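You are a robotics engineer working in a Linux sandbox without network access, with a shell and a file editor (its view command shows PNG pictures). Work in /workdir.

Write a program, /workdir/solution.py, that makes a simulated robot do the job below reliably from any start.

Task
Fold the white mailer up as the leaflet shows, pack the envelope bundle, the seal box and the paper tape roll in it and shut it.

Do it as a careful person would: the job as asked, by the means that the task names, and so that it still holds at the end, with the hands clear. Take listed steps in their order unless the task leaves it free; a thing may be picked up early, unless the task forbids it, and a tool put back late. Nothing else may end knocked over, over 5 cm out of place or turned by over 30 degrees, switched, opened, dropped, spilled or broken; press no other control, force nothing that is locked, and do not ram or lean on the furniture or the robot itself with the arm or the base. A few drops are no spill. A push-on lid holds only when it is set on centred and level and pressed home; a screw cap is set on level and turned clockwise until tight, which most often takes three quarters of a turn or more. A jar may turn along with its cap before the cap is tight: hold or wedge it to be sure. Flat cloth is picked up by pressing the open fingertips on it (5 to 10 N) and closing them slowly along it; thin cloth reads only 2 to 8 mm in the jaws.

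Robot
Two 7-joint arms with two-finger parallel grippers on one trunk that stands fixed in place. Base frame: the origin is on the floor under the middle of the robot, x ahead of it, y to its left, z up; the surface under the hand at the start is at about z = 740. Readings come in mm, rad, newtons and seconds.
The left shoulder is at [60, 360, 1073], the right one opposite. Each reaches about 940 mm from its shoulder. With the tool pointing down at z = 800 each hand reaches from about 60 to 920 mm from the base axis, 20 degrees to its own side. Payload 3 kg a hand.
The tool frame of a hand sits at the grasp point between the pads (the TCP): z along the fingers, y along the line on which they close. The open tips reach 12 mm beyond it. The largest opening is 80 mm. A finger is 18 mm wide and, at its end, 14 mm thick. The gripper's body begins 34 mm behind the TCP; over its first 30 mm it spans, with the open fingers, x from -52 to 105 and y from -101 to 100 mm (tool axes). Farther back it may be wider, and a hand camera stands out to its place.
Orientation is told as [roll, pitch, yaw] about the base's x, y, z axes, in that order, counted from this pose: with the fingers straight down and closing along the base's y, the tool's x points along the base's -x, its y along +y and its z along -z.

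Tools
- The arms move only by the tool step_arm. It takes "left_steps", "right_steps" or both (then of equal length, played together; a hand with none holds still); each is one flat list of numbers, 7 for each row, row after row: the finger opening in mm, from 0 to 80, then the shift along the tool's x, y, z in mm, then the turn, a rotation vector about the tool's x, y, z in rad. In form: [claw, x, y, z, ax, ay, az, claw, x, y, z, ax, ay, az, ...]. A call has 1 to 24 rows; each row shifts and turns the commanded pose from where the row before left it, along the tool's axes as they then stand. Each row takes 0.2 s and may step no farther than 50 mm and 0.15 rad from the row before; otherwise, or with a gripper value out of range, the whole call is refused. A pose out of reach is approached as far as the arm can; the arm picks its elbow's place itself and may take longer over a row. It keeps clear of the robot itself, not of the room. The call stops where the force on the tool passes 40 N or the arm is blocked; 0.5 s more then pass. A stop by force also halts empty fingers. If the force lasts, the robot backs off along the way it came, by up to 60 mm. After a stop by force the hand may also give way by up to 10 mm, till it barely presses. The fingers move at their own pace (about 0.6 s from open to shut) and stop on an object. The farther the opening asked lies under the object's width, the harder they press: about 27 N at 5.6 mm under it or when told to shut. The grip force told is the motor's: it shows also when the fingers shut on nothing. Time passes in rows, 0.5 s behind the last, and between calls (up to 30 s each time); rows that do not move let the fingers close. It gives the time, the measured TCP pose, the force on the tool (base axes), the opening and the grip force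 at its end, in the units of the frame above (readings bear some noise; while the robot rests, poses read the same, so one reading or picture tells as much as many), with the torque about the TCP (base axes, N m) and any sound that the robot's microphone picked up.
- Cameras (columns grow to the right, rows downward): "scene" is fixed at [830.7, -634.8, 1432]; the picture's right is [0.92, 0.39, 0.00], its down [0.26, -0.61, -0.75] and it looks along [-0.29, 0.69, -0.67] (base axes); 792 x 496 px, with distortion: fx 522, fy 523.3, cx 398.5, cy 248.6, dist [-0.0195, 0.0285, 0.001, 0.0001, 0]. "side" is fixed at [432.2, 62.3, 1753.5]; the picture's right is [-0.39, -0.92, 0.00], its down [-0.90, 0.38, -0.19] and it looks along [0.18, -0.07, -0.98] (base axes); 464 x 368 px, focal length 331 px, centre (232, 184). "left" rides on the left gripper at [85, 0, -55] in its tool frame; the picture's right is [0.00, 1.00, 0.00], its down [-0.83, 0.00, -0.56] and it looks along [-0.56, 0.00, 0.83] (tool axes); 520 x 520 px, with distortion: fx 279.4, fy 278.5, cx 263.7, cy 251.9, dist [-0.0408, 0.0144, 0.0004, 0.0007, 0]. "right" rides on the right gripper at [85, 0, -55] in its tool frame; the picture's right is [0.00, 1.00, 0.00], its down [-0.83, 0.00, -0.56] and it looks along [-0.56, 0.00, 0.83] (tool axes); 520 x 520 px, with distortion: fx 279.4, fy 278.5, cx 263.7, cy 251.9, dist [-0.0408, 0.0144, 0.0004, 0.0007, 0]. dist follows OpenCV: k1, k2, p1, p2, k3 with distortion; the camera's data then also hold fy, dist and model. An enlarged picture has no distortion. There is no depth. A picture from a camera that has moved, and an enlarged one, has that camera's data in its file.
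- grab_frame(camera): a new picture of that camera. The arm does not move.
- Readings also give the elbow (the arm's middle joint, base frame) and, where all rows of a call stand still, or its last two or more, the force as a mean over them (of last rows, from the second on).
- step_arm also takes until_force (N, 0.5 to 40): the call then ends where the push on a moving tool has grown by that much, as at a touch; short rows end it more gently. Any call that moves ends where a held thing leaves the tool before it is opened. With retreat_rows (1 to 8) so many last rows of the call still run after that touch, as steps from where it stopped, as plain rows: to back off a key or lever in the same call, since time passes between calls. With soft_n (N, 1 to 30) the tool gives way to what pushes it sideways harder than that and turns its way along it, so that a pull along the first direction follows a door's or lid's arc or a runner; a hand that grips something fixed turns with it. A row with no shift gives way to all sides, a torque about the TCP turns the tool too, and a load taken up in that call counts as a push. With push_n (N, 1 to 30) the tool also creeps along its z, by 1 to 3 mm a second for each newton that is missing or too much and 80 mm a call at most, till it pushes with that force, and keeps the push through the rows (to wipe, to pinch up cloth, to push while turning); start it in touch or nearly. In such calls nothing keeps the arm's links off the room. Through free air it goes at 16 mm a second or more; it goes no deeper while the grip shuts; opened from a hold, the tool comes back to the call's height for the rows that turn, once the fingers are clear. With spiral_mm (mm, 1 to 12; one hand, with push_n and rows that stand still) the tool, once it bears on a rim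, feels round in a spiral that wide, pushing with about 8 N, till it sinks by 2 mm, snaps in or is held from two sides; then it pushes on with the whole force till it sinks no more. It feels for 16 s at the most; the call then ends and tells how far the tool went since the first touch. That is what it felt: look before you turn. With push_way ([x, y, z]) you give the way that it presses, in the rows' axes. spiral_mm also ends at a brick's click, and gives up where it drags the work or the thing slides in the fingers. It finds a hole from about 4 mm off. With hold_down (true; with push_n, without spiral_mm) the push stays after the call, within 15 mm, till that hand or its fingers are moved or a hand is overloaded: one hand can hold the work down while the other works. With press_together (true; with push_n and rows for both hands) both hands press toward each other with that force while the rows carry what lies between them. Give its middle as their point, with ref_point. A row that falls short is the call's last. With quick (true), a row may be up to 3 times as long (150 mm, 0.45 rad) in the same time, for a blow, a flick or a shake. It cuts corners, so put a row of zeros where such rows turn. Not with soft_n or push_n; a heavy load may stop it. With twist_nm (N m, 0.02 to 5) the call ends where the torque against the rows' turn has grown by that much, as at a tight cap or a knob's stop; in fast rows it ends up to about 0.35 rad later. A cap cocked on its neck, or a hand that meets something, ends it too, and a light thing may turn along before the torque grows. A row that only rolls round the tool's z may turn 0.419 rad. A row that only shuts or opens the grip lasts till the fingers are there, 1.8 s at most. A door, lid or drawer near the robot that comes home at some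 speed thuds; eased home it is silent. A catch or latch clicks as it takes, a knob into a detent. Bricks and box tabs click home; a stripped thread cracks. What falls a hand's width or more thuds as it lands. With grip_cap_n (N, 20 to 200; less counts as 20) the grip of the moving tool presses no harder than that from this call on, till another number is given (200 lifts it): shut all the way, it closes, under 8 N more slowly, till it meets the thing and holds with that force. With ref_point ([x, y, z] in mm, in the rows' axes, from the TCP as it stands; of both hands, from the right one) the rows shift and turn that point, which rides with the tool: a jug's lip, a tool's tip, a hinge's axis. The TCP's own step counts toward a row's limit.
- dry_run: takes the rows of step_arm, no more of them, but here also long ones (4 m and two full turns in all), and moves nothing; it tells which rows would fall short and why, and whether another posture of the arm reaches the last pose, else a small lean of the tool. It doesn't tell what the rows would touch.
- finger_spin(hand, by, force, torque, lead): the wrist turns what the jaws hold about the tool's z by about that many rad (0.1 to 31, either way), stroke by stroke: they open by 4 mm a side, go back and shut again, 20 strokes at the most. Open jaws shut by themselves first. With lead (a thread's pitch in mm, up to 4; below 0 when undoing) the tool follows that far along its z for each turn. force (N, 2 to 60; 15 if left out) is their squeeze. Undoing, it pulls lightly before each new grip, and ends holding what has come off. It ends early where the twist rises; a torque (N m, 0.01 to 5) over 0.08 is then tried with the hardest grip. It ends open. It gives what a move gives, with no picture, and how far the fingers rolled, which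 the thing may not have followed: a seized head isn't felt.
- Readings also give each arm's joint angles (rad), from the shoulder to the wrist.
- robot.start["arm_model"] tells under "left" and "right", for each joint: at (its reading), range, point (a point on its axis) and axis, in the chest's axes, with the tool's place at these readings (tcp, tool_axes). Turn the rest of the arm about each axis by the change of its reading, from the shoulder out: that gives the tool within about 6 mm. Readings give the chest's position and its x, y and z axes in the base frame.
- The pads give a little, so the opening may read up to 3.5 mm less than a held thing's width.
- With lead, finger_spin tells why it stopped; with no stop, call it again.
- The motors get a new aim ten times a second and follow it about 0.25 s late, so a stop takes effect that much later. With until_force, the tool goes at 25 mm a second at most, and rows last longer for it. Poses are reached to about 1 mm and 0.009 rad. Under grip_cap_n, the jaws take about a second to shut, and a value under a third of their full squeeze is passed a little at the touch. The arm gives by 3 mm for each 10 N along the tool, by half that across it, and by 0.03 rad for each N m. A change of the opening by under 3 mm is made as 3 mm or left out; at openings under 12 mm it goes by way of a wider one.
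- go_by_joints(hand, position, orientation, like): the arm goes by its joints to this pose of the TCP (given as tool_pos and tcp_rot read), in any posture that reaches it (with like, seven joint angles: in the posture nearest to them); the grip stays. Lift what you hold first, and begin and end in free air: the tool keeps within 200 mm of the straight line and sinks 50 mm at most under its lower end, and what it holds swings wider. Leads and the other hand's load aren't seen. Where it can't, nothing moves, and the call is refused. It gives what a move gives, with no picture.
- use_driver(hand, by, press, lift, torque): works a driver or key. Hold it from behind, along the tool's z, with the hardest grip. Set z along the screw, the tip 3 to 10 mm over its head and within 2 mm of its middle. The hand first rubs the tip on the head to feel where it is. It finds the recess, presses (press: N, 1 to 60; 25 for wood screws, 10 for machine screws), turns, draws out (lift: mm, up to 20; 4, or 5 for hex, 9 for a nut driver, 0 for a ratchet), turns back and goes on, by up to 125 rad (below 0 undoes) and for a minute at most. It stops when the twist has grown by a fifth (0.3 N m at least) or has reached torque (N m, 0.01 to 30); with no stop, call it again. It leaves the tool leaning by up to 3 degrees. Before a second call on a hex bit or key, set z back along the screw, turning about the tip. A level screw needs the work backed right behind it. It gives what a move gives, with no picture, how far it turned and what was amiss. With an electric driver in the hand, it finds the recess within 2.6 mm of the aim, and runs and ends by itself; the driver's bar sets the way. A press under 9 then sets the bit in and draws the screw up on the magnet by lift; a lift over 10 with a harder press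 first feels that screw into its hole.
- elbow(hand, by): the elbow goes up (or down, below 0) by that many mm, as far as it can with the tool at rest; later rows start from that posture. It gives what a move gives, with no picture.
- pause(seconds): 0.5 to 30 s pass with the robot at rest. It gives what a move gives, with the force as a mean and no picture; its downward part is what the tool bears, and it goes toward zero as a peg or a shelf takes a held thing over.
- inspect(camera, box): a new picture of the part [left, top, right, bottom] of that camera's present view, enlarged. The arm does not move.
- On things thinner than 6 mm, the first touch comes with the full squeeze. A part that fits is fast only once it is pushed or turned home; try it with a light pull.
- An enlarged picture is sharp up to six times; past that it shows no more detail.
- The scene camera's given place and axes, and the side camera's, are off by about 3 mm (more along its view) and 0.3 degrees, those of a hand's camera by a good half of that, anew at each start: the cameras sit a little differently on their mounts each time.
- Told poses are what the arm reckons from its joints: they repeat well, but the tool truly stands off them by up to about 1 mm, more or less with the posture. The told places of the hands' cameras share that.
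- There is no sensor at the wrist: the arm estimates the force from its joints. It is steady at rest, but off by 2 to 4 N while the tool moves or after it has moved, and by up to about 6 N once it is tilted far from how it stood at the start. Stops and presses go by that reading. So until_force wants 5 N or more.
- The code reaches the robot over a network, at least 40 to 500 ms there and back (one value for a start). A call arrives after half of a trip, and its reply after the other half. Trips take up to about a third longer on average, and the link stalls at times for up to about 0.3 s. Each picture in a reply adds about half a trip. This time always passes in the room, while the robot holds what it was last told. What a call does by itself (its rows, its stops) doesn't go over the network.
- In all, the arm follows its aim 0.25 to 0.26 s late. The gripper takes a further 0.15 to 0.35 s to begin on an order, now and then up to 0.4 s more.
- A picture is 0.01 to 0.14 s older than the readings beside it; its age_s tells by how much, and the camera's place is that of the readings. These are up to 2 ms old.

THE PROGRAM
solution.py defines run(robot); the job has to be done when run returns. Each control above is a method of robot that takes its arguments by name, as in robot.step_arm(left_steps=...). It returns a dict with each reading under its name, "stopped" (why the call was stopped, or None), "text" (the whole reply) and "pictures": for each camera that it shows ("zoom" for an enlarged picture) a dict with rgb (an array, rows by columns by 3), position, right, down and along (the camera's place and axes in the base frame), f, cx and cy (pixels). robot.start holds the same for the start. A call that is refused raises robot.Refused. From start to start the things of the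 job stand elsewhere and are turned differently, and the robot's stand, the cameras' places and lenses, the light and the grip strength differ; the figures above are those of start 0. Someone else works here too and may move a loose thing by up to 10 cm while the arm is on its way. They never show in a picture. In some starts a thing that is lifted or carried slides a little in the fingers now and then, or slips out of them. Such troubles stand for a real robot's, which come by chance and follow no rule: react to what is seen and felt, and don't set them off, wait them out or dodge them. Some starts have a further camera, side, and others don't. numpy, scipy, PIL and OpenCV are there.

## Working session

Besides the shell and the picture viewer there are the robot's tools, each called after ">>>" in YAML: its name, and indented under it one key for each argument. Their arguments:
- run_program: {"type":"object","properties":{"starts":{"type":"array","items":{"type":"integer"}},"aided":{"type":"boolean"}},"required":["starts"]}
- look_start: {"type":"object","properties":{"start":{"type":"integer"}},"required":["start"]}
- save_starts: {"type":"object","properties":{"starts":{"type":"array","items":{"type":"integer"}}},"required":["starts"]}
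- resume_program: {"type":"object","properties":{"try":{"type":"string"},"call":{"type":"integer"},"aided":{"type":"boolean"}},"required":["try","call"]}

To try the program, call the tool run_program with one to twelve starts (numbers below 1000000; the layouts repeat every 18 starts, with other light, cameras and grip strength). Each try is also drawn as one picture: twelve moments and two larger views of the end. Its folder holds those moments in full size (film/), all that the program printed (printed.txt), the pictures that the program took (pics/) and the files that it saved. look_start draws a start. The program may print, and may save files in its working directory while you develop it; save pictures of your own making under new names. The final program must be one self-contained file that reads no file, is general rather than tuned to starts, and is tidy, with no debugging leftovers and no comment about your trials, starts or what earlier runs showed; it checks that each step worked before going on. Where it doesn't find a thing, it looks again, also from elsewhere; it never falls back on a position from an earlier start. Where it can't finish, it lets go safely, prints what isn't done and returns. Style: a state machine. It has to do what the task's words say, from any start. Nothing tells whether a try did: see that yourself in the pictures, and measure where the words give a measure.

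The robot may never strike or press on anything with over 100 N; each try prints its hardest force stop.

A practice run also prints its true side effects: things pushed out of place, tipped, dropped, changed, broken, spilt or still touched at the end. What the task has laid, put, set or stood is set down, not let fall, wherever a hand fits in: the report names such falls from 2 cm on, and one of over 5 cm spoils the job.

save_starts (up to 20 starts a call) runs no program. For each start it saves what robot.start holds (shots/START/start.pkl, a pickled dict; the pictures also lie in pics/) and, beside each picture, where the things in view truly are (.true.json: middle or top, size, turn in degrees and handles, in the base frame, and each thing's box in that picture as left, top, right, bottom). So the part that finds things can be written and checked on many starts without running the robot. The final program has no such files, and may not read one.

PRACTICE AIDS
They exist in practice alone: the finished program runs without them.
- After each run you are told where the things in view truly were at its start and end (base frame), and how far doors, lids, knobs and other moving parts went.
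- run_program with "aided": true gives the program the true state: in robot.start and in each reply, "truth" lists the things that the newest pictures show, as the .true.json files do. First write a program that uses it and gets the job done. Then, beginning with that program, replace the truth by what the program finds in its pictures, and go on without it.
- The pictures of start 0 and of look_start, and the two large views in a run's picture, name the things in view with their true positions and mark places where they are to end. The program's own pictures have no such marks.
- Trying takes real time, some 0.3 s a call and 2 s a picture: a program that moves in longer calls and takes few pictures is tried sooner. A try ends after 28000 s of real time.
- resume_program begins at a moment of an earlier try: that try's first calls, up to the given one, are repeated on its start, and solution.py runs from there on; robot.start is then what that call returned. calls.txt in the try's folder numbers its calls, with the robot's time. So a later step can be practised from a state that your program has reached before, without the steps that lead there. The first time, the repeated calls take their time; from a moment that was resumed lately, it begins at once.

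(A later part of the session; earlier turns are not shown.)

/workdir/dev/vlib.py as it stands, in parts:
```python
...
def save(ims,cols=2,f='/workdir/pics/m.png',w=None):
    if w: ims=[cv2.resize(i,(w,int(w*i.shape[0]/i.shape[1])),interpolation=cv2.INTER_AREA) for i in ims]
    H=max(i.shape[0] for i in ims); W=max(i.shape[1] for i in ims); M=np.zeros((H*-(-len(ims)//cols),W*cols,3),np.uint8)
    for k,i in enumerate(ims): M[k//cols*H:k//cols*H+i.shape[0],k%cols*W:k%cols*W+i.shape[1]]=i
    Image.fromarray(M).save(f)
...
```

View /workdir/pics/ends073.png

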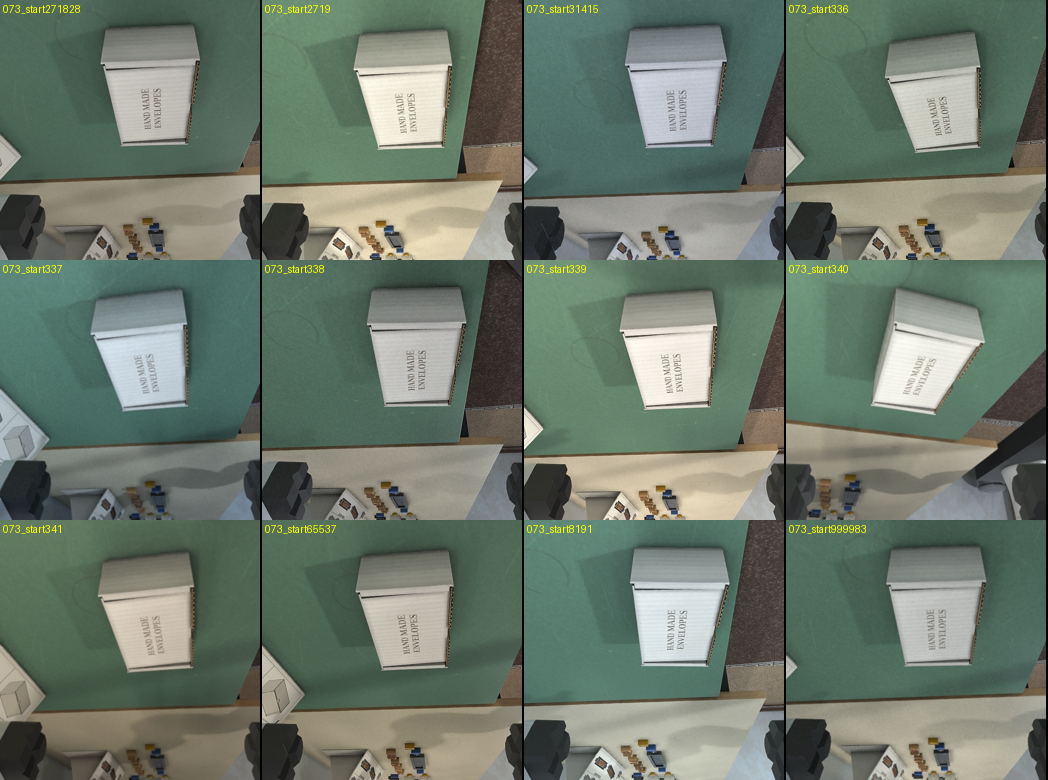

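View /workdir/runs/073_start31415/film.png

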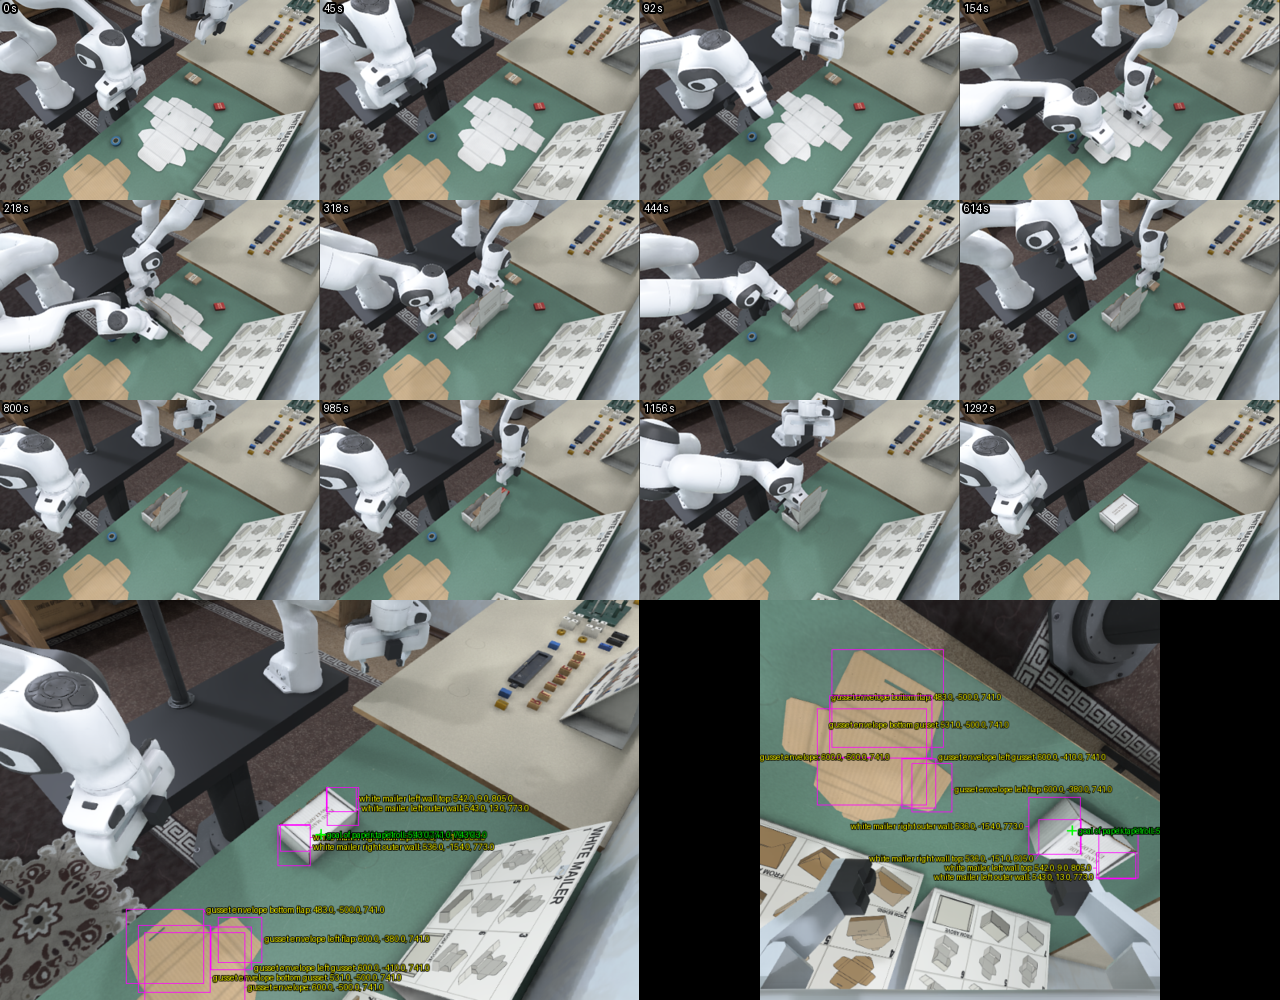

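```bash
cd /workdir && python3 - <<'E'
from PIL import Image, ImageDraw
def mont(items,out,cols=4,W=300):
    o=Image.new('RGB',(W*cols,W*((len(items)+cols-1)//cols)))
    for k,(d,n) in enumerate(items):
        im=Image.open(f'runs/{d}/pics/{n}.png').convert('RGB'); im.thumbnail((W,W))
        ImageDraw.Draw(im).text((3,3),f'{d} {n}',fill=(255,255,0))
        o.paste(im,(k%cols*W,k//cols*W))
    o.save(out)
a='073_start337';b='073_start31415'
mont([(a,'354_zoom'),(a,'385_zoom'),(a,'414_zoom'),(a,'420_zoom'),(b,'410_zoom'),(b,'480_zoom'),(b,'620_zoom'),(b,'649_zoom')],'pics/m.png')
mont([(b,n) for n in '353_left 357_left 364_zoom 367_left 376_zoom 383_left 387_left 397_left 422_left 425_left 437_left 448_left 454_left 458_left 468_left 486_zoom 492_left 498_left 511_left 526_left 546_left 555_left 560_left 585_zoom 592_left 597_left 601_left 611_left'.split()],'pics/m2.png',7,200)
E
```

```text
(no output)
```

View /workdir/pics/m.png

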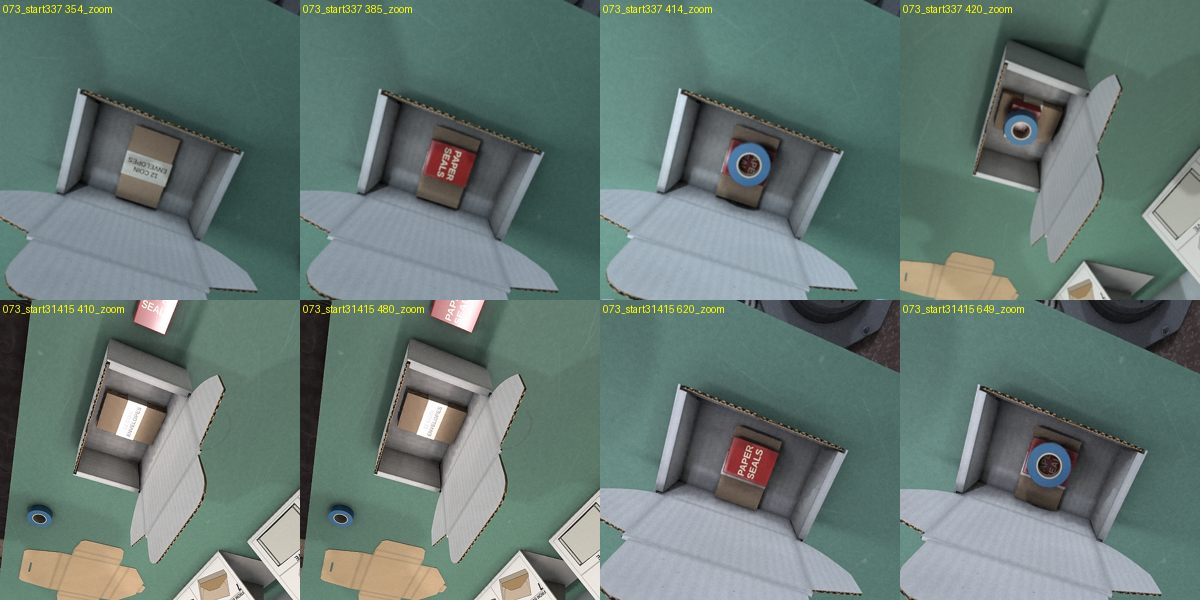

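View /workdir/pics/m2.png

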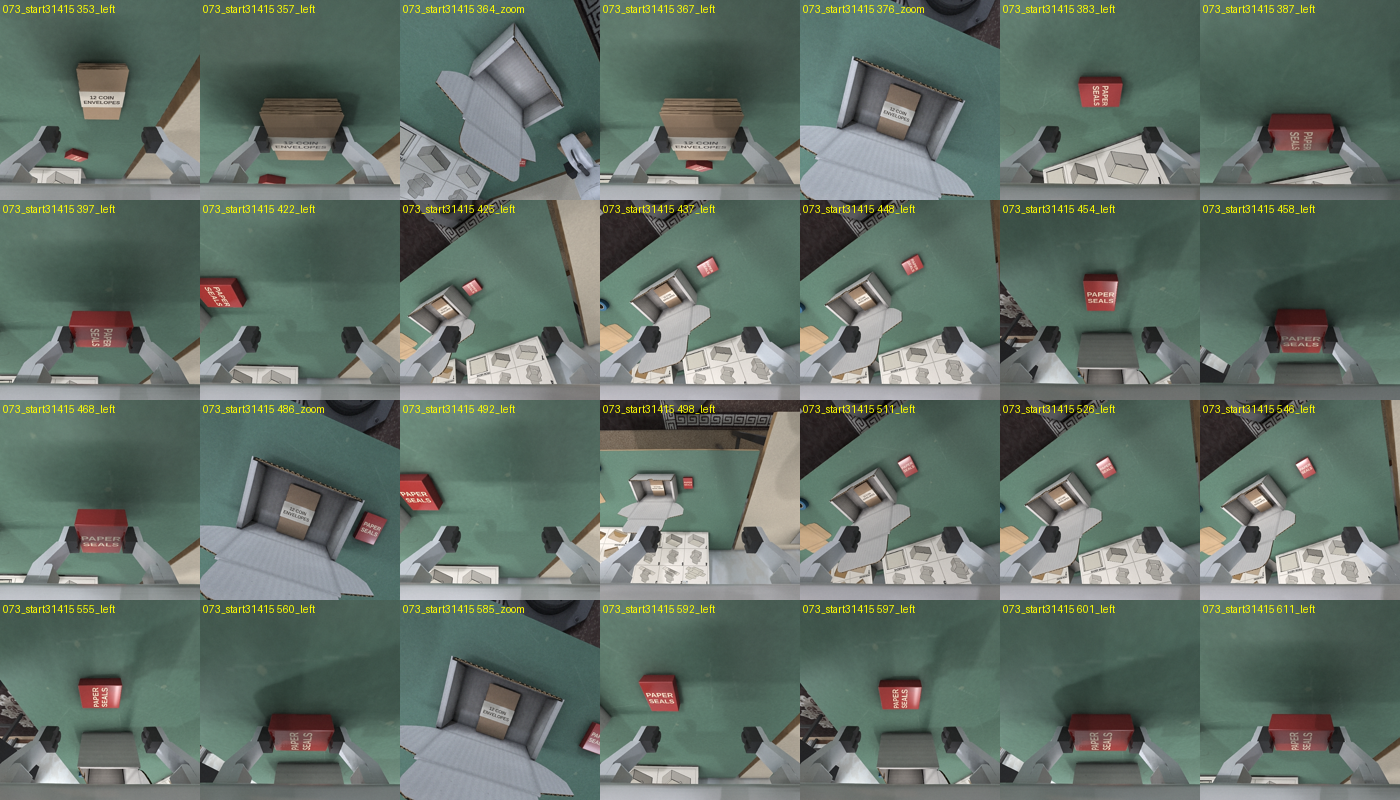

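```bash
cd /workdir; sed -n 1275,1420p solution.py; sed -n 345,372p runs/073_start31415/calls.txt; cat dev/slips.py | head -40
```

```text
        self.arms.wait(3)
        self.arms.move(hand, on_lid(box, side, 92, 0, 60).shifted(EZ * 60), step=10)

    def press_lid_home(self, box, hand, side):
        """Shut a lid whose tuck is in already."""
        self.arms.travel({hand: on_lid(box, side, 55, 0, 60)})
        self.press_lid(box, hand, side, 55)


# How a thing is held: `frame` lies at its middle with the jaws closing along u, `reach` ahead of the fingers' heels.
# It is taken from `base` over the table.
Grasp = namedtuple('Grasp', 'frame width reach base', defaults=[0.0])


def grasp_pose(frame, v, height, opening):
    """The fingers' heels at `v`, holding a thing whose bottom is `height` over the table."""
    return frame.pose((0, v, height + 4.5), attitude(FRONT, 8), opening, HEEL)


def rim_grasp(thing, place, box):
    """A thing on a rim is taken square to the mailer, where the hand clears the lid."""
    square = Frame(*place.origin[:2], place.yaw - wrap(4 * (place.yaw - box.yaw)) / 4)
    width = np.ptp(box.local(footprint(thing, square))[:, 0])
    return Grasp(Frame(*place.origin[:2], box.yaw), width, thing.reach, RIM_TOP)


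class Packer:
    """The movements that carry the small things."""

    def __init__(self, arms, eyes):
        self.arms, self.eyes = arms, eyes
        self.gripped = None     # the hand's picture of the thing as it was taken

    def hover(self, hand, grasp):
        self.arms.travel({hand: grasp_pose(grasp.frame, -grasp.reach, 58, 80)}, 120)

    def hover_at_rim(self, hand, grasp, side):
        """From the side, which keeps the hand in front of the lid."""
        over = grasp_pose(grasp.frame, -grasp.reach, grasp.base + 22, 80)
        self.arms.travel({hand: over.shifted(grasp.frame.R[:, 0] * side * 170)}, 120)
        self.arms.move(hand, over, step=25)

    def drag(self, hand, thing, place, box, side):
        """Draw a thing away from the mailer's side, with the fingertips on its top."""
        u, v, _ = box.local(place.origin)
        on_top = box.pose((u + side * 6, v, thing.height), attitude(side_heading(side), 28), 18, HEEL)
        self.arms.travel({hand: on_top.shifted(EZ * 8 + box.R[:, 0] * side * 70)}, 130)
        self.arms.move(hand, on_top.shifted(EZ * 8), step=10)
        touched = self.arms.touch(hand, -EZ, 14)
        if touched:
            end = touched.shifted(box.R[:, 0] * (side * 225 - u) - EZ)
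            self.arms.move(hand, touched.shifted(-EZ), end, end.shifted(EZ * 15), step=6)

    def pick(self, hand, grasp):
        arms, opening = self.arms, min(80, grasp.width + 26)

        def at(height, opening):
            return grasp_pose(grasp.frame, -grasp.reach, grasp.base + height, opening)

        arms.move(hand, at(22, opening), step=12)
        stop, _ = arms.play({hand: [at(0, opening)]}, step=5, until_force=9)
        if stop:
            raise Trouble('a finger came down on something')
        arms.grip(hand, 0)
        self.gripped = self.eyes.snap(hand)
        arms.move(hand, at(28, 0), step=15)
        self.check(hand, grasp)

    def check(self, hand, grasp):
        if abs(self.arms.measured(hand).opening - grasp.width) > 6:
            raise Trouble('the jaws do not hold the thing')

    def sits_well(self, hand, grasp):
        self.check(hand, grasp)
        return not has_slid(self.gripped, self.eyes.snap(hand))

    def lower(self, hand):
        """Straight down till the thing rests on something."""
        pose = self.arms.aim[hand]
        self.arms.play({hand: [pose.shifted(EZ * (TABLE + 17 - pose.p[2]))]}, step=5, until_force=9)

    def put_down(self, hand, grasp, frame):
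        arms, opening = self.arms, min(80, grasp.width + 20)
        arms.travel({hand: grasp_pose(frame, -grasp.reach, 28, 0)}, 45)
        self.check(hand, grasp)
        arms.play({hand: [grasp_pose(frame, -grasp.reach, 0, 0)]}, step=5, until_force=9)
        arms.grip(hand, opening)
        arms.move(hand, grasp_pose(frame, -grasp.reach, 53, opening), step=25)

    def set_aside(self, hand, grasp, box, side):
        self.put_down(hand, grasp, Frame(*box.place((side * 230, -10, 0))[:2], box.yaw))

    def bring(self, hand, box, side):
        """Low over the table, wide round the wings, to the mailer's side."""
        arms = self.arms
        u, v, _ = box.local(arms.aim[hand].p)
        if v > -20 and side * u < 250:
            arms.move(hand, arms.aim[hand].shifted(box.R[:, 0] * (side * 250 - u)), step=25)
        arms.travel({hand: grasp_pose(box, -22, 28, 0).shifted(box.R[:, 0] * side * 250)}, 45)

    def lay(self, hand, grasp, box, side, seat, height):
        """Over the rim well in front of the lid, and down onto what is packed so far, or till the palm meets the rims.
        A thing that comes to rest too high is taken back to the table."""
        arms, opening, v = self.arms, grasp.width + 10, seat - grasp.reach
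        way = [grasp_pose(box, -22, z, 0).shifted(box.R[:, 0] * side * u)
               for u, z in ((250, 28), (140, 28), (125, 84), (0, 84))]
        arms.move(hand, *way, step=25)
        self.check(hand, grasp)
        laid = grasp_pose(box, v, max(height + 1, 16.5), 0)
        arms.play({hand: [grasp_pose(box, v - 3.5, 73, 0), laid]}, step=5, until_force=9)
        if arms.measured(hand).p[2] > laid.p[2] + 16:
            arms.move(hand, *way[::-1], step=25)
            self.set_aside(hand, grasp, box, side)
            raise Trouble('the thing does not go into the mailer')
        arms.grip(hand, opening)
        arms.move(hand, grasp_pose(box, v - 2, 48, opening), grasp_pose(box, -22, 88, opening), step=25)


# ---------------------------------------------------------------- room to work

HAND_BODY = (-101, 0), (-60, 0), (60, 0), (101, 0), (0, -108), (0, 35)      # seen from above, round the fingers

# The walls are raised with the blank at `flat`, its lid to one side; the rest is done at `upright`, its front wall
# toward the robot. `corners` are where the hands slide it, `parking` where to put the things that are in the way.
Plan = namedtuple('Plan', 'flat upright corners parking')


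def footprint(thing, place):
    return place.place([(u, v, 0) for u, v in thing.outline])


def radius_of(thing):
    return np.linalg.norm(thing.outline, axis=1).max()


def patch(frame, u0, u1, v0, v1):
    return frame.place([(u0, v0, 0), (u1, v0, 0), (u1, v1, 0), (u0, v1, 0)])


class Table:
    """The table as the first pictures show it: where it is bare, and where something stands that has to stay."""

    def __init__(self, views, blank, places):
        green = np.any([(greenness(view.sample(MAP_POINTS)) > 0.5) & view.shows(MAP_POINTS) for view in views], 0)
        green = cv2.morphologyEx(np.uint8(green), cv2.MORPH_OPEN, np.ones((3, 3), np.uint8))
        top = cv2.fillPoly(np.zeros_like(green), [cv2.convexHull(cv2.findNonZero(green))], 1) > 0
345 657.2 s step_arm
346 658.0 s step_arm
347 661.1 s step_arm
348 661.9 s step_arm
349 662.0 s inspect
350 665.4 s step_arm
351 666.1 s step_arm
352 666.2 s grab_frame
353 668.5 s step_arm
354 670.3 s step_arm
355 672.6 s step_arm
356 673.4 s step_arm
357 676.2 s step_arm
358 679.8 s step_arm
359 680.5 s step_arm
360 683.7 s step_arm
361 684.5 s step_arm
362 685.8 s go_by_joints
363 686.9 s go_by_joints
364 687.0 s inspect
365 687.1 s inspect
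366 690.5 s step_arm
367 691.3 s step_arm
368 694.5 s step_arm
369 695.2 s step_arm
370 695.3 s inspect
371 696.7 s go_by_joints
372 700.6 s step_arm
import re,glob,sys,numpy as np
for d in sorted(sum([glob.glob(f'/workdir/runs/{a}*') for a in sys.argv[1:]],[])):
    L=open(d+'/log.txt').read().split('\n'); out=[]; rel={}
    pend=None
    for l in L:
        m=re.match(r'\s+~ (.*) \[(.*)\]',l)
        if m: pend=(m[1],np.array(m[2].split(),float)); continue
        m=re.match(r'\[(\d+)\] \S+ (\w+):\d+ [LR]\[([^]]*)\]F\[[^]]*\]o(\d+)',l)
        if m and pend:
            n,c=pend; pend=None; p=np.array(m[3].split(),float)
            if m[2] in('pick','bring','lay','put_down') and c[2]>752:
                dz=c[2]-p[2]; dxy=np.hypot(*(c-np.r_[p,0,0])[:2])
                if (c[4]>3 or abs(dz+11)>4) and int(m[4])<60 and int(m[4])>0: out.append(f'{m[1]}:{m[2]} {n.split()[-1]} dz={dz:.0f} dxy={dxy:.0f} tilt={c[4]:.0f} o={m[4]}')
        elif m: pend=None
    tr=[l[6:70] for l in L if l.startswith('PRINT While')]
    if out or tr: print(d.split('/')[-1],out[:4],tr)
```

```bash
cd /workdir && cat src/z_dev.py; cat dev/mk2.sh; cat dev/S2
```

```text
# ======== DEV
import builtins, pickle, sys, zlib, base64, time
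np.set_printoptions(precision=1,suppress=True,linewidth=200)
_log=open('log.txt','w'); _rec=open('rec.pkl','wb')
def log(*a): builtins.print(*a,file=_log,flush=True)
def print(*a): builtins.print(*a); log('PRINT',*a)
def rec(kind,**k): pickle.dump((kind,_N[0],k),_rec); _rec.flush()
_call=Arms.call; _N=[0]; _CAM={}; VERB=[True]; OVERRIDE=[False]; _TR={}; _FRESH={}; _POS={}; STOP_AT=[None]
def tname(n): return n.replace('white mailer ','').replace('tuck flap','tuck').replace('wall top','rim').replace('lid wing','wing')
def truth(r):
    return {tname(t['name']):t for t in r.get('truth',[]) or []}
def abbr(n): return ('G' if 'gusset' in n else '')+''.join(w[0] for w in n.split())
def tline(r):
    T=truth(r); m=T.get('white mailer')
    return f"{m and (m['centre'][:2],m['yaw'],m['tilt'])} "+' '.join(f"{abbr(n)}={t['now']:.0f}" for n,t in sorted(T.items()) if 'now' in t and abs(t['now'])>1.5)
def _dcall(self,name,**k):
    _N[0]+=1
    try: r=_call(self,name,**k)
    except Trouble as e:
        log('REFUSED',e); raise
    T=truth(r); _TR.update(T); _FRESH.update(T)
    for n in ['white mailer']+[t.name for t in THINGS]:
        if n in T:
            c=vec(*T[n]['centre'],T[n]['yaw'],T[n]['tilt'])
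            if n in _POS and n!='white mailer' and np.abs(c-_POS[n]).max()>2.5: log(f'   ~ {n} {c}')
            if n not in _POS or np.abs(c-_POS[n]).max()>2.5: _POS[n]=c
    if name=='go_by_joints': log(f"[{_N[0]}] {r['time_s']:.0f}s go_by_joints",k['hand'],vec(*k['like']),vec(*r[k['hand']+'_joint angles']),r['stopped'] or '')
    if 'left_tool_pos' in r and name in('step_arm','pause') and VERB[0]:
        f=sys._getframe(1); names=[]
        while f:
            if type(f.f_locals.get('self')).__name__ not in('Arms','NoneType') and f.f_code.co_name not in('<lambda>','<dictcomp>','<listcomp>'): names.append(f'{f.f_code.co_name}:{f.f_lineno}')
            f=f.f_back
        hs=[h for h in HANDS if h+'_steps' in k]
        rec('joints',at=names[0] if names else '',hs=hs,**{h:(r[h+'_joint angles'],r[h+'_elbow'],r[h+'_tool_pos'],r[h+'_tcp_rot']) for h in HANDS})
        log(f"[{_N[0]}] {r['time_s']:.0f}s {names[0] if names else ''} "+' '.join(f"{h[0].upper()}{vec(*r[h+'_tool_pos']).round().astype(int)}F{vec(*r[h+'_wrist_force']).round().astype(int)}o{r[h+'_opening']:.0f}" for h in hs),'|',tline(r),('STOP '+r['stopped'][:110]) if r['stopped'] and 'as much as was asked' not in r['stopped'] else '',[l for l in r['text'].split('\n') if 'click' in l or 'thud' in l or 'sound' in l] or '')
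    return r
Arms.call=_dcall
def mt(m): return (*map(float,m.origin[:2]),float(m.yaw),{k:float(v) for k,v in m.folds.items()})
def vt(v): return ({k:x for k,x in v.picture.items() if k!='rgb'},(v.picture['rgb'].shape,int(v.picture['rgb'].sum())),v.hand,{k:tuple(p) for k,p in v.hands.items()},v.green,v.err)
_vinit=View.__init__; _mount=View.mount
def _dv(self,picture,hand,hands,green): self.green=green; _vinit(self,picture,hand,hands,green)
def _dm(self,e): self.err=np.array(e); _mount(self,e)
View.__init__=_dv; View.mount=_dm
def tmailer(m):
    t=_FRESH.get('white mailer')
    if not t: return None
    return Mailer(*t['centre'][:2],t['yaw'],m.folds|{n:_FRESH[n]['now'] for n in PANELS if n in _FRESH and 'now' in _FRESH[n]})
def cmp(m):
    t=tmailer(m)
    if not t: return f'({m.origin[0]:.0f},{m.origin[1]:.0f},{m.yaw:.0f}) '+' '.join(f'{abbr(n)}={a:.0f}' for n,a in m.folds.items() if abs(a)>1.5)
    d=m.origin-t.origin
    return f'd=({d[0]:.1f},{d[1]:.1f},{wrap(m.yaw-t.yaw):.1f}) '+' '.join(f"{abbr(n)}={a:.0f}/{t.folds[n]:.0f}"+('!!' if abs(a-t.folds[n])>8 else '') for n,a in m.folds.items() if abs(a-t.folds[n])>2.5)
_track=track
def track(views,mailer,bare,changed):
    t0=time.process_time(); m=_track(views,mailer,bare,changed); t=tmailer(m)
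    log(f'  TRACK {[abbr(n) for n in changed]} share={support(views,m,bare)[1]:.2f} {time.process_time()-t0:.1f}s',cmp(m))
    rec('track',views=[vt(v) for v in views],prior=mt(mailer),changed=dict(changed),truth=t and mt(t),got=mt(m),seen=list(_FRESH))
    return t if OVERRIDE[0] and t else m
_confirm=Job.confirm
def _dconfirm(self,box,hands):
    _FRESH.clear(); views=[]; snap=self.eyes.snap
    self.eyes.snap=lambda *a: views.append(snap(*a)) or views[-1]
    try: _confirm(self,box,hands)
    except Trouble:
        t=tmailer(box)
        if not(OVERRIDE[0] and t and np.linalg.norm(t.origin-box.origin)<5): raise
        log('  (confirm overridden)')
    finally:
        del self.eyes.snap; t=tmailer(box)
        log(f'  CONFIRM share={support(views,box,self.table.bare,4)[1]:.2f}',cmp(box)); rec('confirm',views=[vt(v) for v in views],prior=mt(box),truth=t and mt(t))
Job.confirm=_dconfirm
_look=Job.look
def _dlook(self,*a):
    _FRESH.clear(); return _look(self,*a)
Job.look=_dlook
_spot=spot_thing
_lies=lies_in
def lies_in(view,thing,m,base):
    r=_lies(view,thing,m,base); t=_TR.get(thing.name); log('  INSIDE',thing.colour,r,t and (m.local(t['centre']),t['tilt'])); return r
def spot_thing(views,thing,near,radius,base=0):
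    p=_spot(views,thing,near,radius,base); t=_TR.get(thing.name)
    log(f'  SPOT {thing.colour} r={radius} base={base:.0f}',p and (p.origin[:2].round(1),round(float(p.yaw))),t and (t['centre'],t['yaw'],t['tilt']))
    rec('spot',views=[vt(v) for v in views],thing=thing.name,near=near,radius=radius,base=base,truth=t)
    return p
_flush=lies_flush
def lies_flush(views,m,bare):
    r=_flush(views,m,bare); log('  FLUSH',r,cmp(m),_TR.get('lid',{}).get('now')); return r
def _wrap_state(name):
    f=getattr(Job,name)
    def g(self):
        if name==STOP_AT[0]: raise SystemExit
        d={k:v for k,v in self.__dict__.items() if k not in('arms','eyes','folder','packer','table','mailer','plan','places','packed','carried','views')}
        fr=lambda f:(*map(float,f.origin[:2]),float(f.yaw))
        if self.table:
            d['_']=dict(mailer=mt(self.mailer),plan=(fr(self.plan.flat),fr(self.plan.upright),self.plan.corners,{t.name:fr(p) for t,p in self.plan.parking.items()}),places={t.name:fr(p) for t,p in self.places.items()},packed=len(self.packed),table=zlib.compress(pickle.dumps({k:(np.uint8(np.minimum(v,255)) if k.startswith('to_') else v) for k,v in self.table.__dict__.items()})),errors=self.eyes.errors,green=self.eyes.green,aim={h:tuple(p) for h,p in self.arms.aim.items()})
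        rec('state',name=name,job=d); log(f'STATE {name} @{_N[0]} side={self.side} held={self.held} t={self.arms.reply["time_s"]:.0f}')
        r=f(self)
        if name=='calibrate': log('  CALIB',cmp(self.mailer),*self.eyes.errors.values())
        if name=='survey': log('  SURVEY',cmp(self.mailer),'flat',fr(self.plan.flat),'up',fr(self.plan.upright),self.plan.corners,{t.colour:fr(p) for t,p in self.plan.parking.items()})
        return r
    setattr(Job,name,g)
for _n in STEPS: _wrap_state(_n)
def restore(job,blob,n):
    d=pickle.loads(base64.b64decode(blob)); e=d.pop('_'); job.__dict__.update(d); by={t.name:t for t in THINGS}; _N[0]=n
    for h in HANDS: job.arms.robot.start.setdefault('pictures',{})[h]=job.arms.call('grab_frame',camera=h)['pictures'][h]
    job.mailer=Mailer(*e['mailer']); p=e['plan']; job.plan=Plan(Frame(*p[0]),Frame(*p[1]),p[2],{by[k]:Frame(*v) for k,v in p[3].items()})
    job.places={by[k]:Frame(*v) for k,v in e['places'].items()}; job.packed=list(THINGS[:e['packed']])
    job.table=Table.__new__(Table); job.table.__dict__.update({k:(np.float32(v) if k.startswith('to_') else v) for k,v in pickle.loads(zlib.decompress(e['table'])).items()})
    job.eyes.errors,job.eyes.green=e['errors'],e['green']; job.arms.aim={h:Pose(*p) for h,p in e['aim'].items()}
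def look(A,p,w=130,cam='scene'):
    c=_CAM.get(cam) or A.call('grab_frame',camera=cam)['pictures'][cam]; _CAM[cam]=c; d=np.asarray(p)-c['position']; z=d@c['along']
    u,v=c['cx']+c['f']*d@c['right']/z,c['cy']+c['f']*d@c['down']/z; k=c['f']*w/z
    return A.call('inspect',camera=cam,box=[u-k,v-k*.63,u+k,v+k*.63])
#!/bin/sh
cd /workdir; cat src/[a-y]_*.py src/z_dev.py "$@" > solution.py; python3 -c "import ast;ast.parse(open('/workdir/solution.py').read())"
#!/bin/bash
# S2 RUN NTH_INJECT NLINES
L=runs/$1/log.txt; n=$(grep -n INJECT $L | sed -n "$2p" | cut -d: -f1)
sed -n "$n,\$p" $L | grep -v "stand_aside\|look:\|look_in\|go_by\|STATE\|TRACK\|overviews\|search:" | head -$3 | sed -E 's/ (bw|fw|lfe|rfe|lbe|rbe|low|row|lr|rr|liw|riw)=[0-9]+//g; s/\.0\b//g; s/ +/ /g' | cut -c1-125
```

```bash
cd /workdir && dev/mk2.sh && wc -l solution.py
```

```text
2108 solution.py
```

>>> run_program:
  starts: [31415,340,328]
  aided: true

```text
start 31415: the program ran to its end; ended at 943 s after 487 calls; force stops 0; side effects: none; picture: runs/074_start31415/film.png
truly, at the start (base frame, mm): white mailer middle [645.0, -19.0, 741.0], turned -175.0 degrees; envelope bundle middle [509.0, 253.0, 748.0], turned 90.0 degrees; white mailer inside top [645.0, -23.0, 743.0], turned -175.0 degrees; seal box middle [735.0, 184.0, 748.0], turned -41.0 degrees; paper tape roll middle [490.0, -314.0, 748.0], turned -21.0 degrees; white mailer right lid wing middle [566.0, -192.0, 741.0], turned to 0.0 degrees (shut 90.0, open 0.0); white mailer right back ear middle [551.0, -110.0, 741.0], turned to 0.0 degrees (shut 90.0, open 0.0); white mailer lid middle [661.0, -183.0, 741.0], turned to -0.0 degrees (shut 90.0, open 0.0); white mailer tuck flap middle [668.0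, -260.0, 741.0], turned to -0.0 degrees (shut 90.0, open 0.0); white mailer right wall top middle [496.0, -33.0, 741.0], turned to -0.0 degrees (shut 90.0, open 0.0); white mailer right inner wall middle [462.0, -37.0, 741.0], turned to -0.0 degrees (shut 90.0, open 0.0); white mailer right outer wall middle [531.0, -30.0, 741.0], turned to -0.0 degrees (shut 90.0, open 0.0); gusset envelope left flap middle [600.0, -380.0, 741.0], turned to -0.0 degrees (shut 90.0, open 0.0); white mailer back wall middle [653.0, -102.0, 741.0], turned to -0.0 degrees (shut 90.0, open 0.0); gusset envelope left gusset middle [600.0, -410.0, 741.0], turned to -0.0 degrees (shut 90.0, open 0.0); white mailer left lid wing middle [755.0, -174.0, 741.0], turned to 0.0 degrees (shut 90.0, open 0.0)
truly, at the end (base frame, mm): white mailer middle [542.0, -68.0, 741.0], turned -92.0 degrees; white mailer inside top [546.0, -68.0, 743.0], turned -92.0 degrees; seal box middle [536.0, -68.0, 768.0], turned -1.0 degrees; paper tape roll middle [537.0, -68.0, 784.0], turned -52.0 degrees; gusset envelope bottom flap middle [483.0, -500.0, 741.0], turned to 0.0 degrees (shut 90.0, open 0.0); gusset envelope bottom gusset middle [531.0, -500.0, 741.0], turned to 0.0 degrees (shut 90.0, open 0.0); gusset envelope left gusset middle [600.0, -410.0, 741.0], turned to -0.0 degrees (shut 90.0, open 0.0); gusset envelope left flap middle [600.0, -380.0, 741.0], turned to -0.0 degrees (shut 90.0, open 0.0); gusset envelope middle [600.0, -500.0, 741.0], turned -90.0 degrees; white mailer right wall top middle [539.0, -148.0, 805.0], turned to 88.1 degrees (shut 90.0, open 0.0); white mailer left wall top middle [544.0, 12.0, 805.0], turned to 88.9 degrees (shut 90.0, open 0.0); white mailer left front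 ear middle [515.0, 13.0, 772.0], turned to 89.4 degrees (shut 90.0, open 0.0); white mailer right front ear middle [510.0, -147.0, 772.0], turned to 89.4 degrees (shut 90.0, open 0.0); white mailer right outer wall middle [539.0, -152.0, 773.0], turned to 89.6 degrees (shut 90.0, open 0.0); white mailer left outer wall middle [544.0, 15.0, 773.0], turned to 89.6 degrees (shut 90.0, open 0.0); white mailer right inner wall middle [540.0, -144.0, 774.0], turned to 91.3 degrees (shut 90.0, open 0.0)
truly, parts that move: white mailer right lid wing turns from 90 (shut) to 0 (open) degrees: 0 at the start, 0 to 172 on the way, 94.3 at the end; white mailer right back ear turns from 90 (shut) to 0 (open) degrees: 0 at the start, -43.2 to 149 on the way, 89.5 at the end; white mailer lid turns from 90 (shut) to 0 (open) degrees: -0 at the start, -43.9 to 91.5 on the way, 91.4 at the end; white mailer tuck flap turns from 90 (shut) to 0 (open) degrees: -0 at the start, -1.7 to 122.7 on the way, 88.1 at the end; white mailer right wall top turns from 90 (shut) to 0 (open) degrees: -0 at the start, -0.5 to 90.1 on the way, 88.1 at the end; white mailer right inner wall turns from 90 (shut) to 0 (open) degrees: -0 at the start, -0.7 to 109.5 on the way, 91.3 at the end; white mailer right outer wall turns from 90 (shut) to 0 (open) degrees: -0 at the start, -0.9 to 90.4 on the way, 89.6 at the end; gusset envelope left flap turns from 90 (shut) to 0 (open) degrees: -0 at the start, -0 to -0 on the way, -0 at the end
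The mailer is folded, packed and shut.

start 340: the program ran to its end; ended at 1185 s after 632 calls; force stops 1, the hardest at 40 N; side effects: none; picture: runs/074_start340/film.png
truly, at the start (base frame, mm): white mailer middle [487.0, -138.0, 741.0], turned -109.0 degrees; envelope bundle middle [412.0, 116.0, 748.0], turned 177.0 degrees; white mailer inside top [490.0, -139.0, 743.0], turned -109.0 degrees; seal box middle [730.0, 36.0, 748.0], turned 51.0 degrees; paper tape roll middle [500.0, -406.0, 748.0], turned -107.0 degrees; gusset envelope left flap middle [550.0, -530.0, 741.0], turned to -0.0 degrees (shut 90.0, open 0.0); gusset envelope left gusset middle [550.0, -560.0, 741.0], turned to -0.0 degrees (shut 90.0, open 0.0); white mailer right inner wall middle [428.0, -312.0, 741.0], turned to -0.0 degrees (shut 90.0, open 0.0); white mailer right wall top middle [439.0, -280.0, 741.0], turned to -0.0 degrees (shut 90.0, open 0.0); white mailer right back ear middle [531.0, -261.0, 741.0], turned to 0.0 degrees (shut 90.0, open 0.0); white mailer right lid wing middle [612.0, -280.0, 741.0], turned to 0.0 degrees (shut 90.0, open 0.0); white mailer right outer wall middle [450.0, -247.0, 741.0], turned to -0.0 degrees (shut 90.0, open 0.0); white mailer left inner wall middle [546.0, 36.0, 741.0], turned to -0.0 degrees (shut 90.0, open 0.0); gusset envelope bottom gusset middle [481.0, -650.0, 741.0], turned to 0.0 degrees (shut 90.0, open 0.0); white mailer left wall top middle [535.0, 4.0, 741.0], turned to -0.0 degrees (shut 90.0, open 0.0); gusset envelope middle [550.0, -650.0, 741.0], turned -90.0 degrees
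truly, at the end (base frame, mm): white mailer middle [537.0, -86.0, 741.0], turned -91.0 degrees; envelope bundle middle [541.0, -86.0, 751.0], turned -91.0 degrees; white mailer inside top [541.0, -86.0, 743.0], turned -91.0 degrees; seal box middle [529.0, -86.0, 768.0], turned 180.0 degrees; paper tape roll middle [534.0, -87.0, 784.0], turned -138.0 degrees; gusset envelope left flap middle [550.0, -530.0, 741.0], turned to -0.0 degrees (shut 90.0, open 0.0); gusset envelope left gusset middle [550.0, -560.0, 741.0], turned to -0.0 degrees (shut 90.0, open 0.0); white mailer left wall top middle [538.0, -6.0, 805.0], turned to 88.9 degrees (shut 90.0, open 0.0); white mailer right wall top middle [535.0, -166.0, 805.0], turned to 88.3 degrees (shut 90.0, open 0.0); white mailer left front ear middle [509.0, -5.0, 772.0], turned to 89.4 degrees (shut 90.0, open 0.0); white mailer right front ear middle [505.0, -165.0, 772.0], turned to 89.4 degrees (shut 90.0, open 0.0); white mailer left outer wall middle [538.0, -2.0, 773.0], turned to 89.6 degrees (shut 90.0, open 0.0); white mailer right outer wall middle [535.0, -169.0, 773.0], turned to 89.6 degrees (shut 90.0, open 0.0); white mailer left inner wall middle [538.0, -9.0, 774.0], turned to 90.5 degrees (shut 90.0, open 0.0); white mailer right inner wall middle [535.0, -162.0, 774.0], turned to 91.0 degrees (shut 90.0, open 0.0); white mailer left lid wing middle [540.0, -16.0, 779.0], turned to 95.2 degrees (shut 90.0, open 0.0)
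truly, parts that move: gusset envelope left flap turns from 90 (shut) to 0 (open) degrees: -0 at the start, -0 to -0 on the way, -0 at the end; gusset envelope left gusset turns from 90 (shut) to 0 (open) degrees: -0 at the start, -0 to -0 on the way, -0 at the end; white mailer right inner wall turns from 90 (shut) to 0 (open) degrees: -0 at the start, -0.7 to 110 on the way, 91 at the end; white mailer right wall top turns from 90 (shut) to 0 (open) degrees: -0 at the start, -0.6 to 90.7 on the way, 88.3 at the end; white mailer right back ear turns from 90 (shut) to 0 (open) degrees: 0 at the start, -43.7 to 148.3 on the way, 89.5 at the end; white mailer right lid wing turns from 90 (shut) to 0 (open) degrees: 0 at the start, 0 to 167.9 on the way, 95.2 at the end; white mailer right outer wall turns from 90 (shut) to 0 (open) degrees: -0 at the start, -0 to 90.4 on the way, 89.6 at the end; white mailer left inner wall turns from 90 (shut) to 0 (open) degrees: -0 at the start, -0.7 to 109.9 on the way, 90.5 at the end
The envelope bundle has slid in the fingers and is taken anew.
While packing the three things: the jaws do not hold the thing.
While packing the three things: the jaws do not hold the thing.
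The mailer is folded, packed and shut.

start 328: the program ran to its end; ended at 981 s after 497 calls; force stops 0; side effects: none; picture: runs/074_start328/film.png
truly, at the start (base frame, mm): white mailer middle [555.0, 56.0, 741.0], turned -126.0 degrees; envelope bundle middle [474.0, 328.0, 748.0], turned -80.0 degrees; white mailer inside top [558.0, 53.0, 743.0], turned -126.0 degrees; seal box middle [692.0, 292.0, 748.0], turned -76.0 degrees; paper tape roll middle [466.0, -226.0, 748.0], turned 12.0 degrees; white mailer right back ear middle [561.0, -75.0, 741.0], turned to 0.0 degrees (shut 90.0, open 0.0); white mailer right lid wing middle [632.0, -118.0, 741.0], turned to 0.0 degrees (shut 90.0, open 0.0); white mailer right wall top middle [467.0, -66.0, 741.0], turned to -0.0 degrees (shut 90.0, open 0.0); white mailer right inner wall middle [447.0, -93.0, 741.0], turned to -0.0 degrees (shut 90.0, open 0.0); white mailer right outer wall middle [487.0, -37.0, 741.0], turned to -0.0 degrees (shut 90.0, open 0.0); white mailer left front ear middle [550.0, 186.0, 741.0], turned to -0.0 degrees (shut 90.0, open 0.0); white mailer back wall middle [622.0, 7.0, 741.0], turned to -0.0 degrees (shut 90.0, open 0.0); white mailer lid middle [688.0, -41.0, 741.0], turned to -0.0 degrees (shut 90.0, open 0.0); white mailer left inner wall middle [663.0, 204.0, 741.0], turned to -0.0 degrees (shut 90.0, open 0.0); white mailer right front ear middle [429.0, 21.0, 741.0], turned to -0.0 degrees (shut 90.0, open 0.0); white mailer left wall top middle [643.0, 177.0, 741.0], turned to -0.0 degrees (shut 90.0, open 0.0)
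truly, at the end (base frame, mm): white mailer middle [534.0, 26.0, 741.0], turned -86.0 degrees; envelope bundle middle [539.0, 25.0, 751.0], turned -88.0 degrees; white mailer inside top [538.0, 26.0, 743.0], turned -86.0 degrees; seal box middle [527.0, 25.0, 768.0], turned -87.0 degrees; paper tape roll middle [528.0, 25.0, 784.0], turned -13.0 degrees; gusset envelope bottom flap middle [483.0, -450.0, 741.0], turned to 0.0 degrees (shut 90.0, open 0.0); gusset envelope left flap middle [599.0, -331.0, 741.0], turned to -0.0 degrees (shut 90.0, open 0.0); gusset envelope left gusset middle [599.0, -360.0, 741.0], turned to -0.0 degrees (shut 90.0, open 0.0); gusset envelope bottom gusset middle [531.0, -450.0, 741.0], turned to 0.0 degrees (shut 90.0, open 0.0); white mailer left wall top middle [529.0, 106.0, 805.0], turned to 88.6 degrees (shut 90.0, open 0.0); white mailer right wall top middle [539.0, -54.0, 805.0], turned to 88.2 degrees (shut 90.0, open 0.0); gusset envelope middle [599.0, -450.0, 741.0], turned -90.0 degrees; white mailer right front ear middle [510.0, -56.0, 772.0], turned to 89.4 degrees (shut 90.0, open 0.0); white mailer left front ear middle [500.0, 104.0, 772.0], turned to 89.4 degrees (shut 90.0, open 0.0); white mailer left outer wall middle [529.0, 109.0, 773.0], turned to 89.6 degrees (shut 90.0, open 0.0); white mailer right outer wall middle [539.0, -57.0, 773.0], turned to 89.6 degrees (shut 90.0, open 0.0)
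truly, parts that move: white mailer right back ear turns from 90 (shut) to 0 (open) degrees: 0 at the start, -39.9 to 148.8 on the way, 89.5 at the end; white mailer right lid wing turns from 90 (shut) to 0 (open) degrees: 0 at the start, 0 to 168 on the way, 94.6 at the end; white mailer right wall top turns from 90 (shut) to 0 (open) degrees: -0 at the start, -0.5 to 89.3 on the way, 88.2 at the end; white mailer right inner wall turns from 90 (shut) to 0 (open) degrees: -0 at the start, -0.7 to 109.9 on the way, 91.1 at the end; white mailer right outer wall turns from 90 (shut) to 0 (open) degrees: -0 at the start, -0.6 to 90.4 on the way, 89.6 at the end; white mailer left front ear turns from 90 (shut) to 0 (open) degrees: -0 at the start, -13.9 to 152.4 on the way, 89.4 at the end; white mailer back wall turns from 90 (shut) to 0 (open) degrees: -0 at the start, -0 to 151.1 on the way, 91.1 at the end; white mailer lid turns from 90 (shut) to 0 (open) degrees: -0 at the start, -42.6 to 91.5 on the way, 91.4 at the end
The mailer is folded, packed and shut.
```

```bash
cd /workdir && cp dev/final_072.py solution.py; L=runs/074_start340/log.txt; for n in $(grep -n "PRINT While\|PRINT The envelope" $L | cut -d: -f1); do sed -n "$((n-7)),$((n))p" $L | sed -E 's/ (bw|fw|lfe|rfe|lbe|rbe|low|row|lr|rr|liw|riw)=[0-9]+//g; s/\.0\b//g; s/ +/ /g' | cut -c1-220; echo ---; done
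```

```text
[319] 641s bring:1373 L[526 170 785]F[ 0 -1 -1]o55 | ([544, -80], -90, 0) 
[320] 642s bring:1373 L[526 170 785]F[ 0 -1 -1]o55 | ([544, -80], -90, 0) 
[321] 645s look:1615 R[ 477 -169 1092]F[ 0 -2 0]o80 | ([544, -80], -90, 0) 
[322] 646s look:1615 R[ 476 -168 1093]F[ 1 -1 0]o80 | ([544, -80], -90, 0) 
 TRACK [] share=0.82 0.2s d=(-1.6,-0.4,0.4) 
[324] 650s stand_aside:1717 R[ 449 -411 1030]F[-1 -1 0]o80 | ([544, -80], -90, 0) 
[325] 651s stand_aside:1717 R[ 450 -410 1030]F[-1 -1 0]o80 | ([544, -80], -90, 0) 
PRINT The envelope bundle has slid in the fingers and is taken anew.
---
[346] 683s hover:1309 L[523 150 815]F[ 0 -1 1]o80 | ([544, -80], -90, 0) 
 SPOT brown r=30 base=0 (array([530.1, 149.5]), 90) ([531, 150, 748], -90, 0)
 ~ envelope bundle [462. 135. 748. -89. 0.]
[348] 685s pick:1334 L[523 150 779]F[0 1 1]o80 | ([544, -80], -90, 0) 
[349] 687s pick:1335 L[523 149 757]F[-1 1 3]o80 | ([544, -80], -90, 0) 
[350] 688s pick:1338 L[523 149 757]F[-2 1 2]o0 | ([544, -80], -90, 0) 
[352] 689s pick:1340 L[523 149 785]F[ 0 0 -2]o0 | ([544, -80], -90, 0) 
PRINT While packing the three things: the jaws do not hold the thing.
---
[421] 801s go_by_joints right [-1.4 1.1 2. 2.5 -1. 1.2 0.2] [-1.4 1.1 2. 2.5 -1. 1.2 0.2] 
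 TRACK [] share=0.80 0.2s d=(-1.8,-0.2,0.5) 
[423] 804s stand_aside:1717 R[ 450 -410 1030]F[0 0 1]o80 | ([544, -80], -90, 0) 
[424] 805s stand_aside:1717 R[ 450 -410 1030]F[0 0 1]o80 | ([544, -80], -90, 0) 
 ~ seal box [529. 114. 748. 91. 0.]
[426] 807s lay:1381 L[527 58 792]F[1 1 0]o0 | ([544, -80], -90, 0) STOP stopped in row 7 (left hand): the held thing left the tool; the commanded pose is now the measured one 
[427] 809s lay:1381 L[527 -81 841]F[0 0 1]o0 | ([544, -80], -90, 0) 
PRINT While packing the three things: the jaws do not hold the thing.
---
```

```bash
cd /workdir && cmp solution.py runs/073_start336/solution.py && echo identical; python3 - <<'E'
import glob
from PIL import Image, ImageDraw
def names(d,lo,hi,kinds=('left','right')):
    return [p for p in sorted(glob.glob(f'runs/{d}/pics/*.png')) if lo<=int(p.split('/')[-1][:3])<=hi and p.split('_')[-1][:-4] in kinds]
a=names('072_start328',10,60)[:14]; b=names('073_start340',360,500)[:21]
W=190;cols=7
items=a+[None]*(-len(a)%cols)+b
o=Image.new('RGB',(W*cols,W*((len(items)+cols-1)//cols)))
for k,p in enumerate(items):
    if not p: continue
    im=Image.open(p).convert('RGB'); im.thumbnail((W,W))
    ImageDraw.Draw(im).text((3,3),p.split('/')[1][4:]+' '+p.split('/')[-1][:-4],fill=(255,255,0))
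    o.paste(im,(k%cols*W,k//cols*W))
o.save('pics/m2.png')
E
```

```text
identical
```

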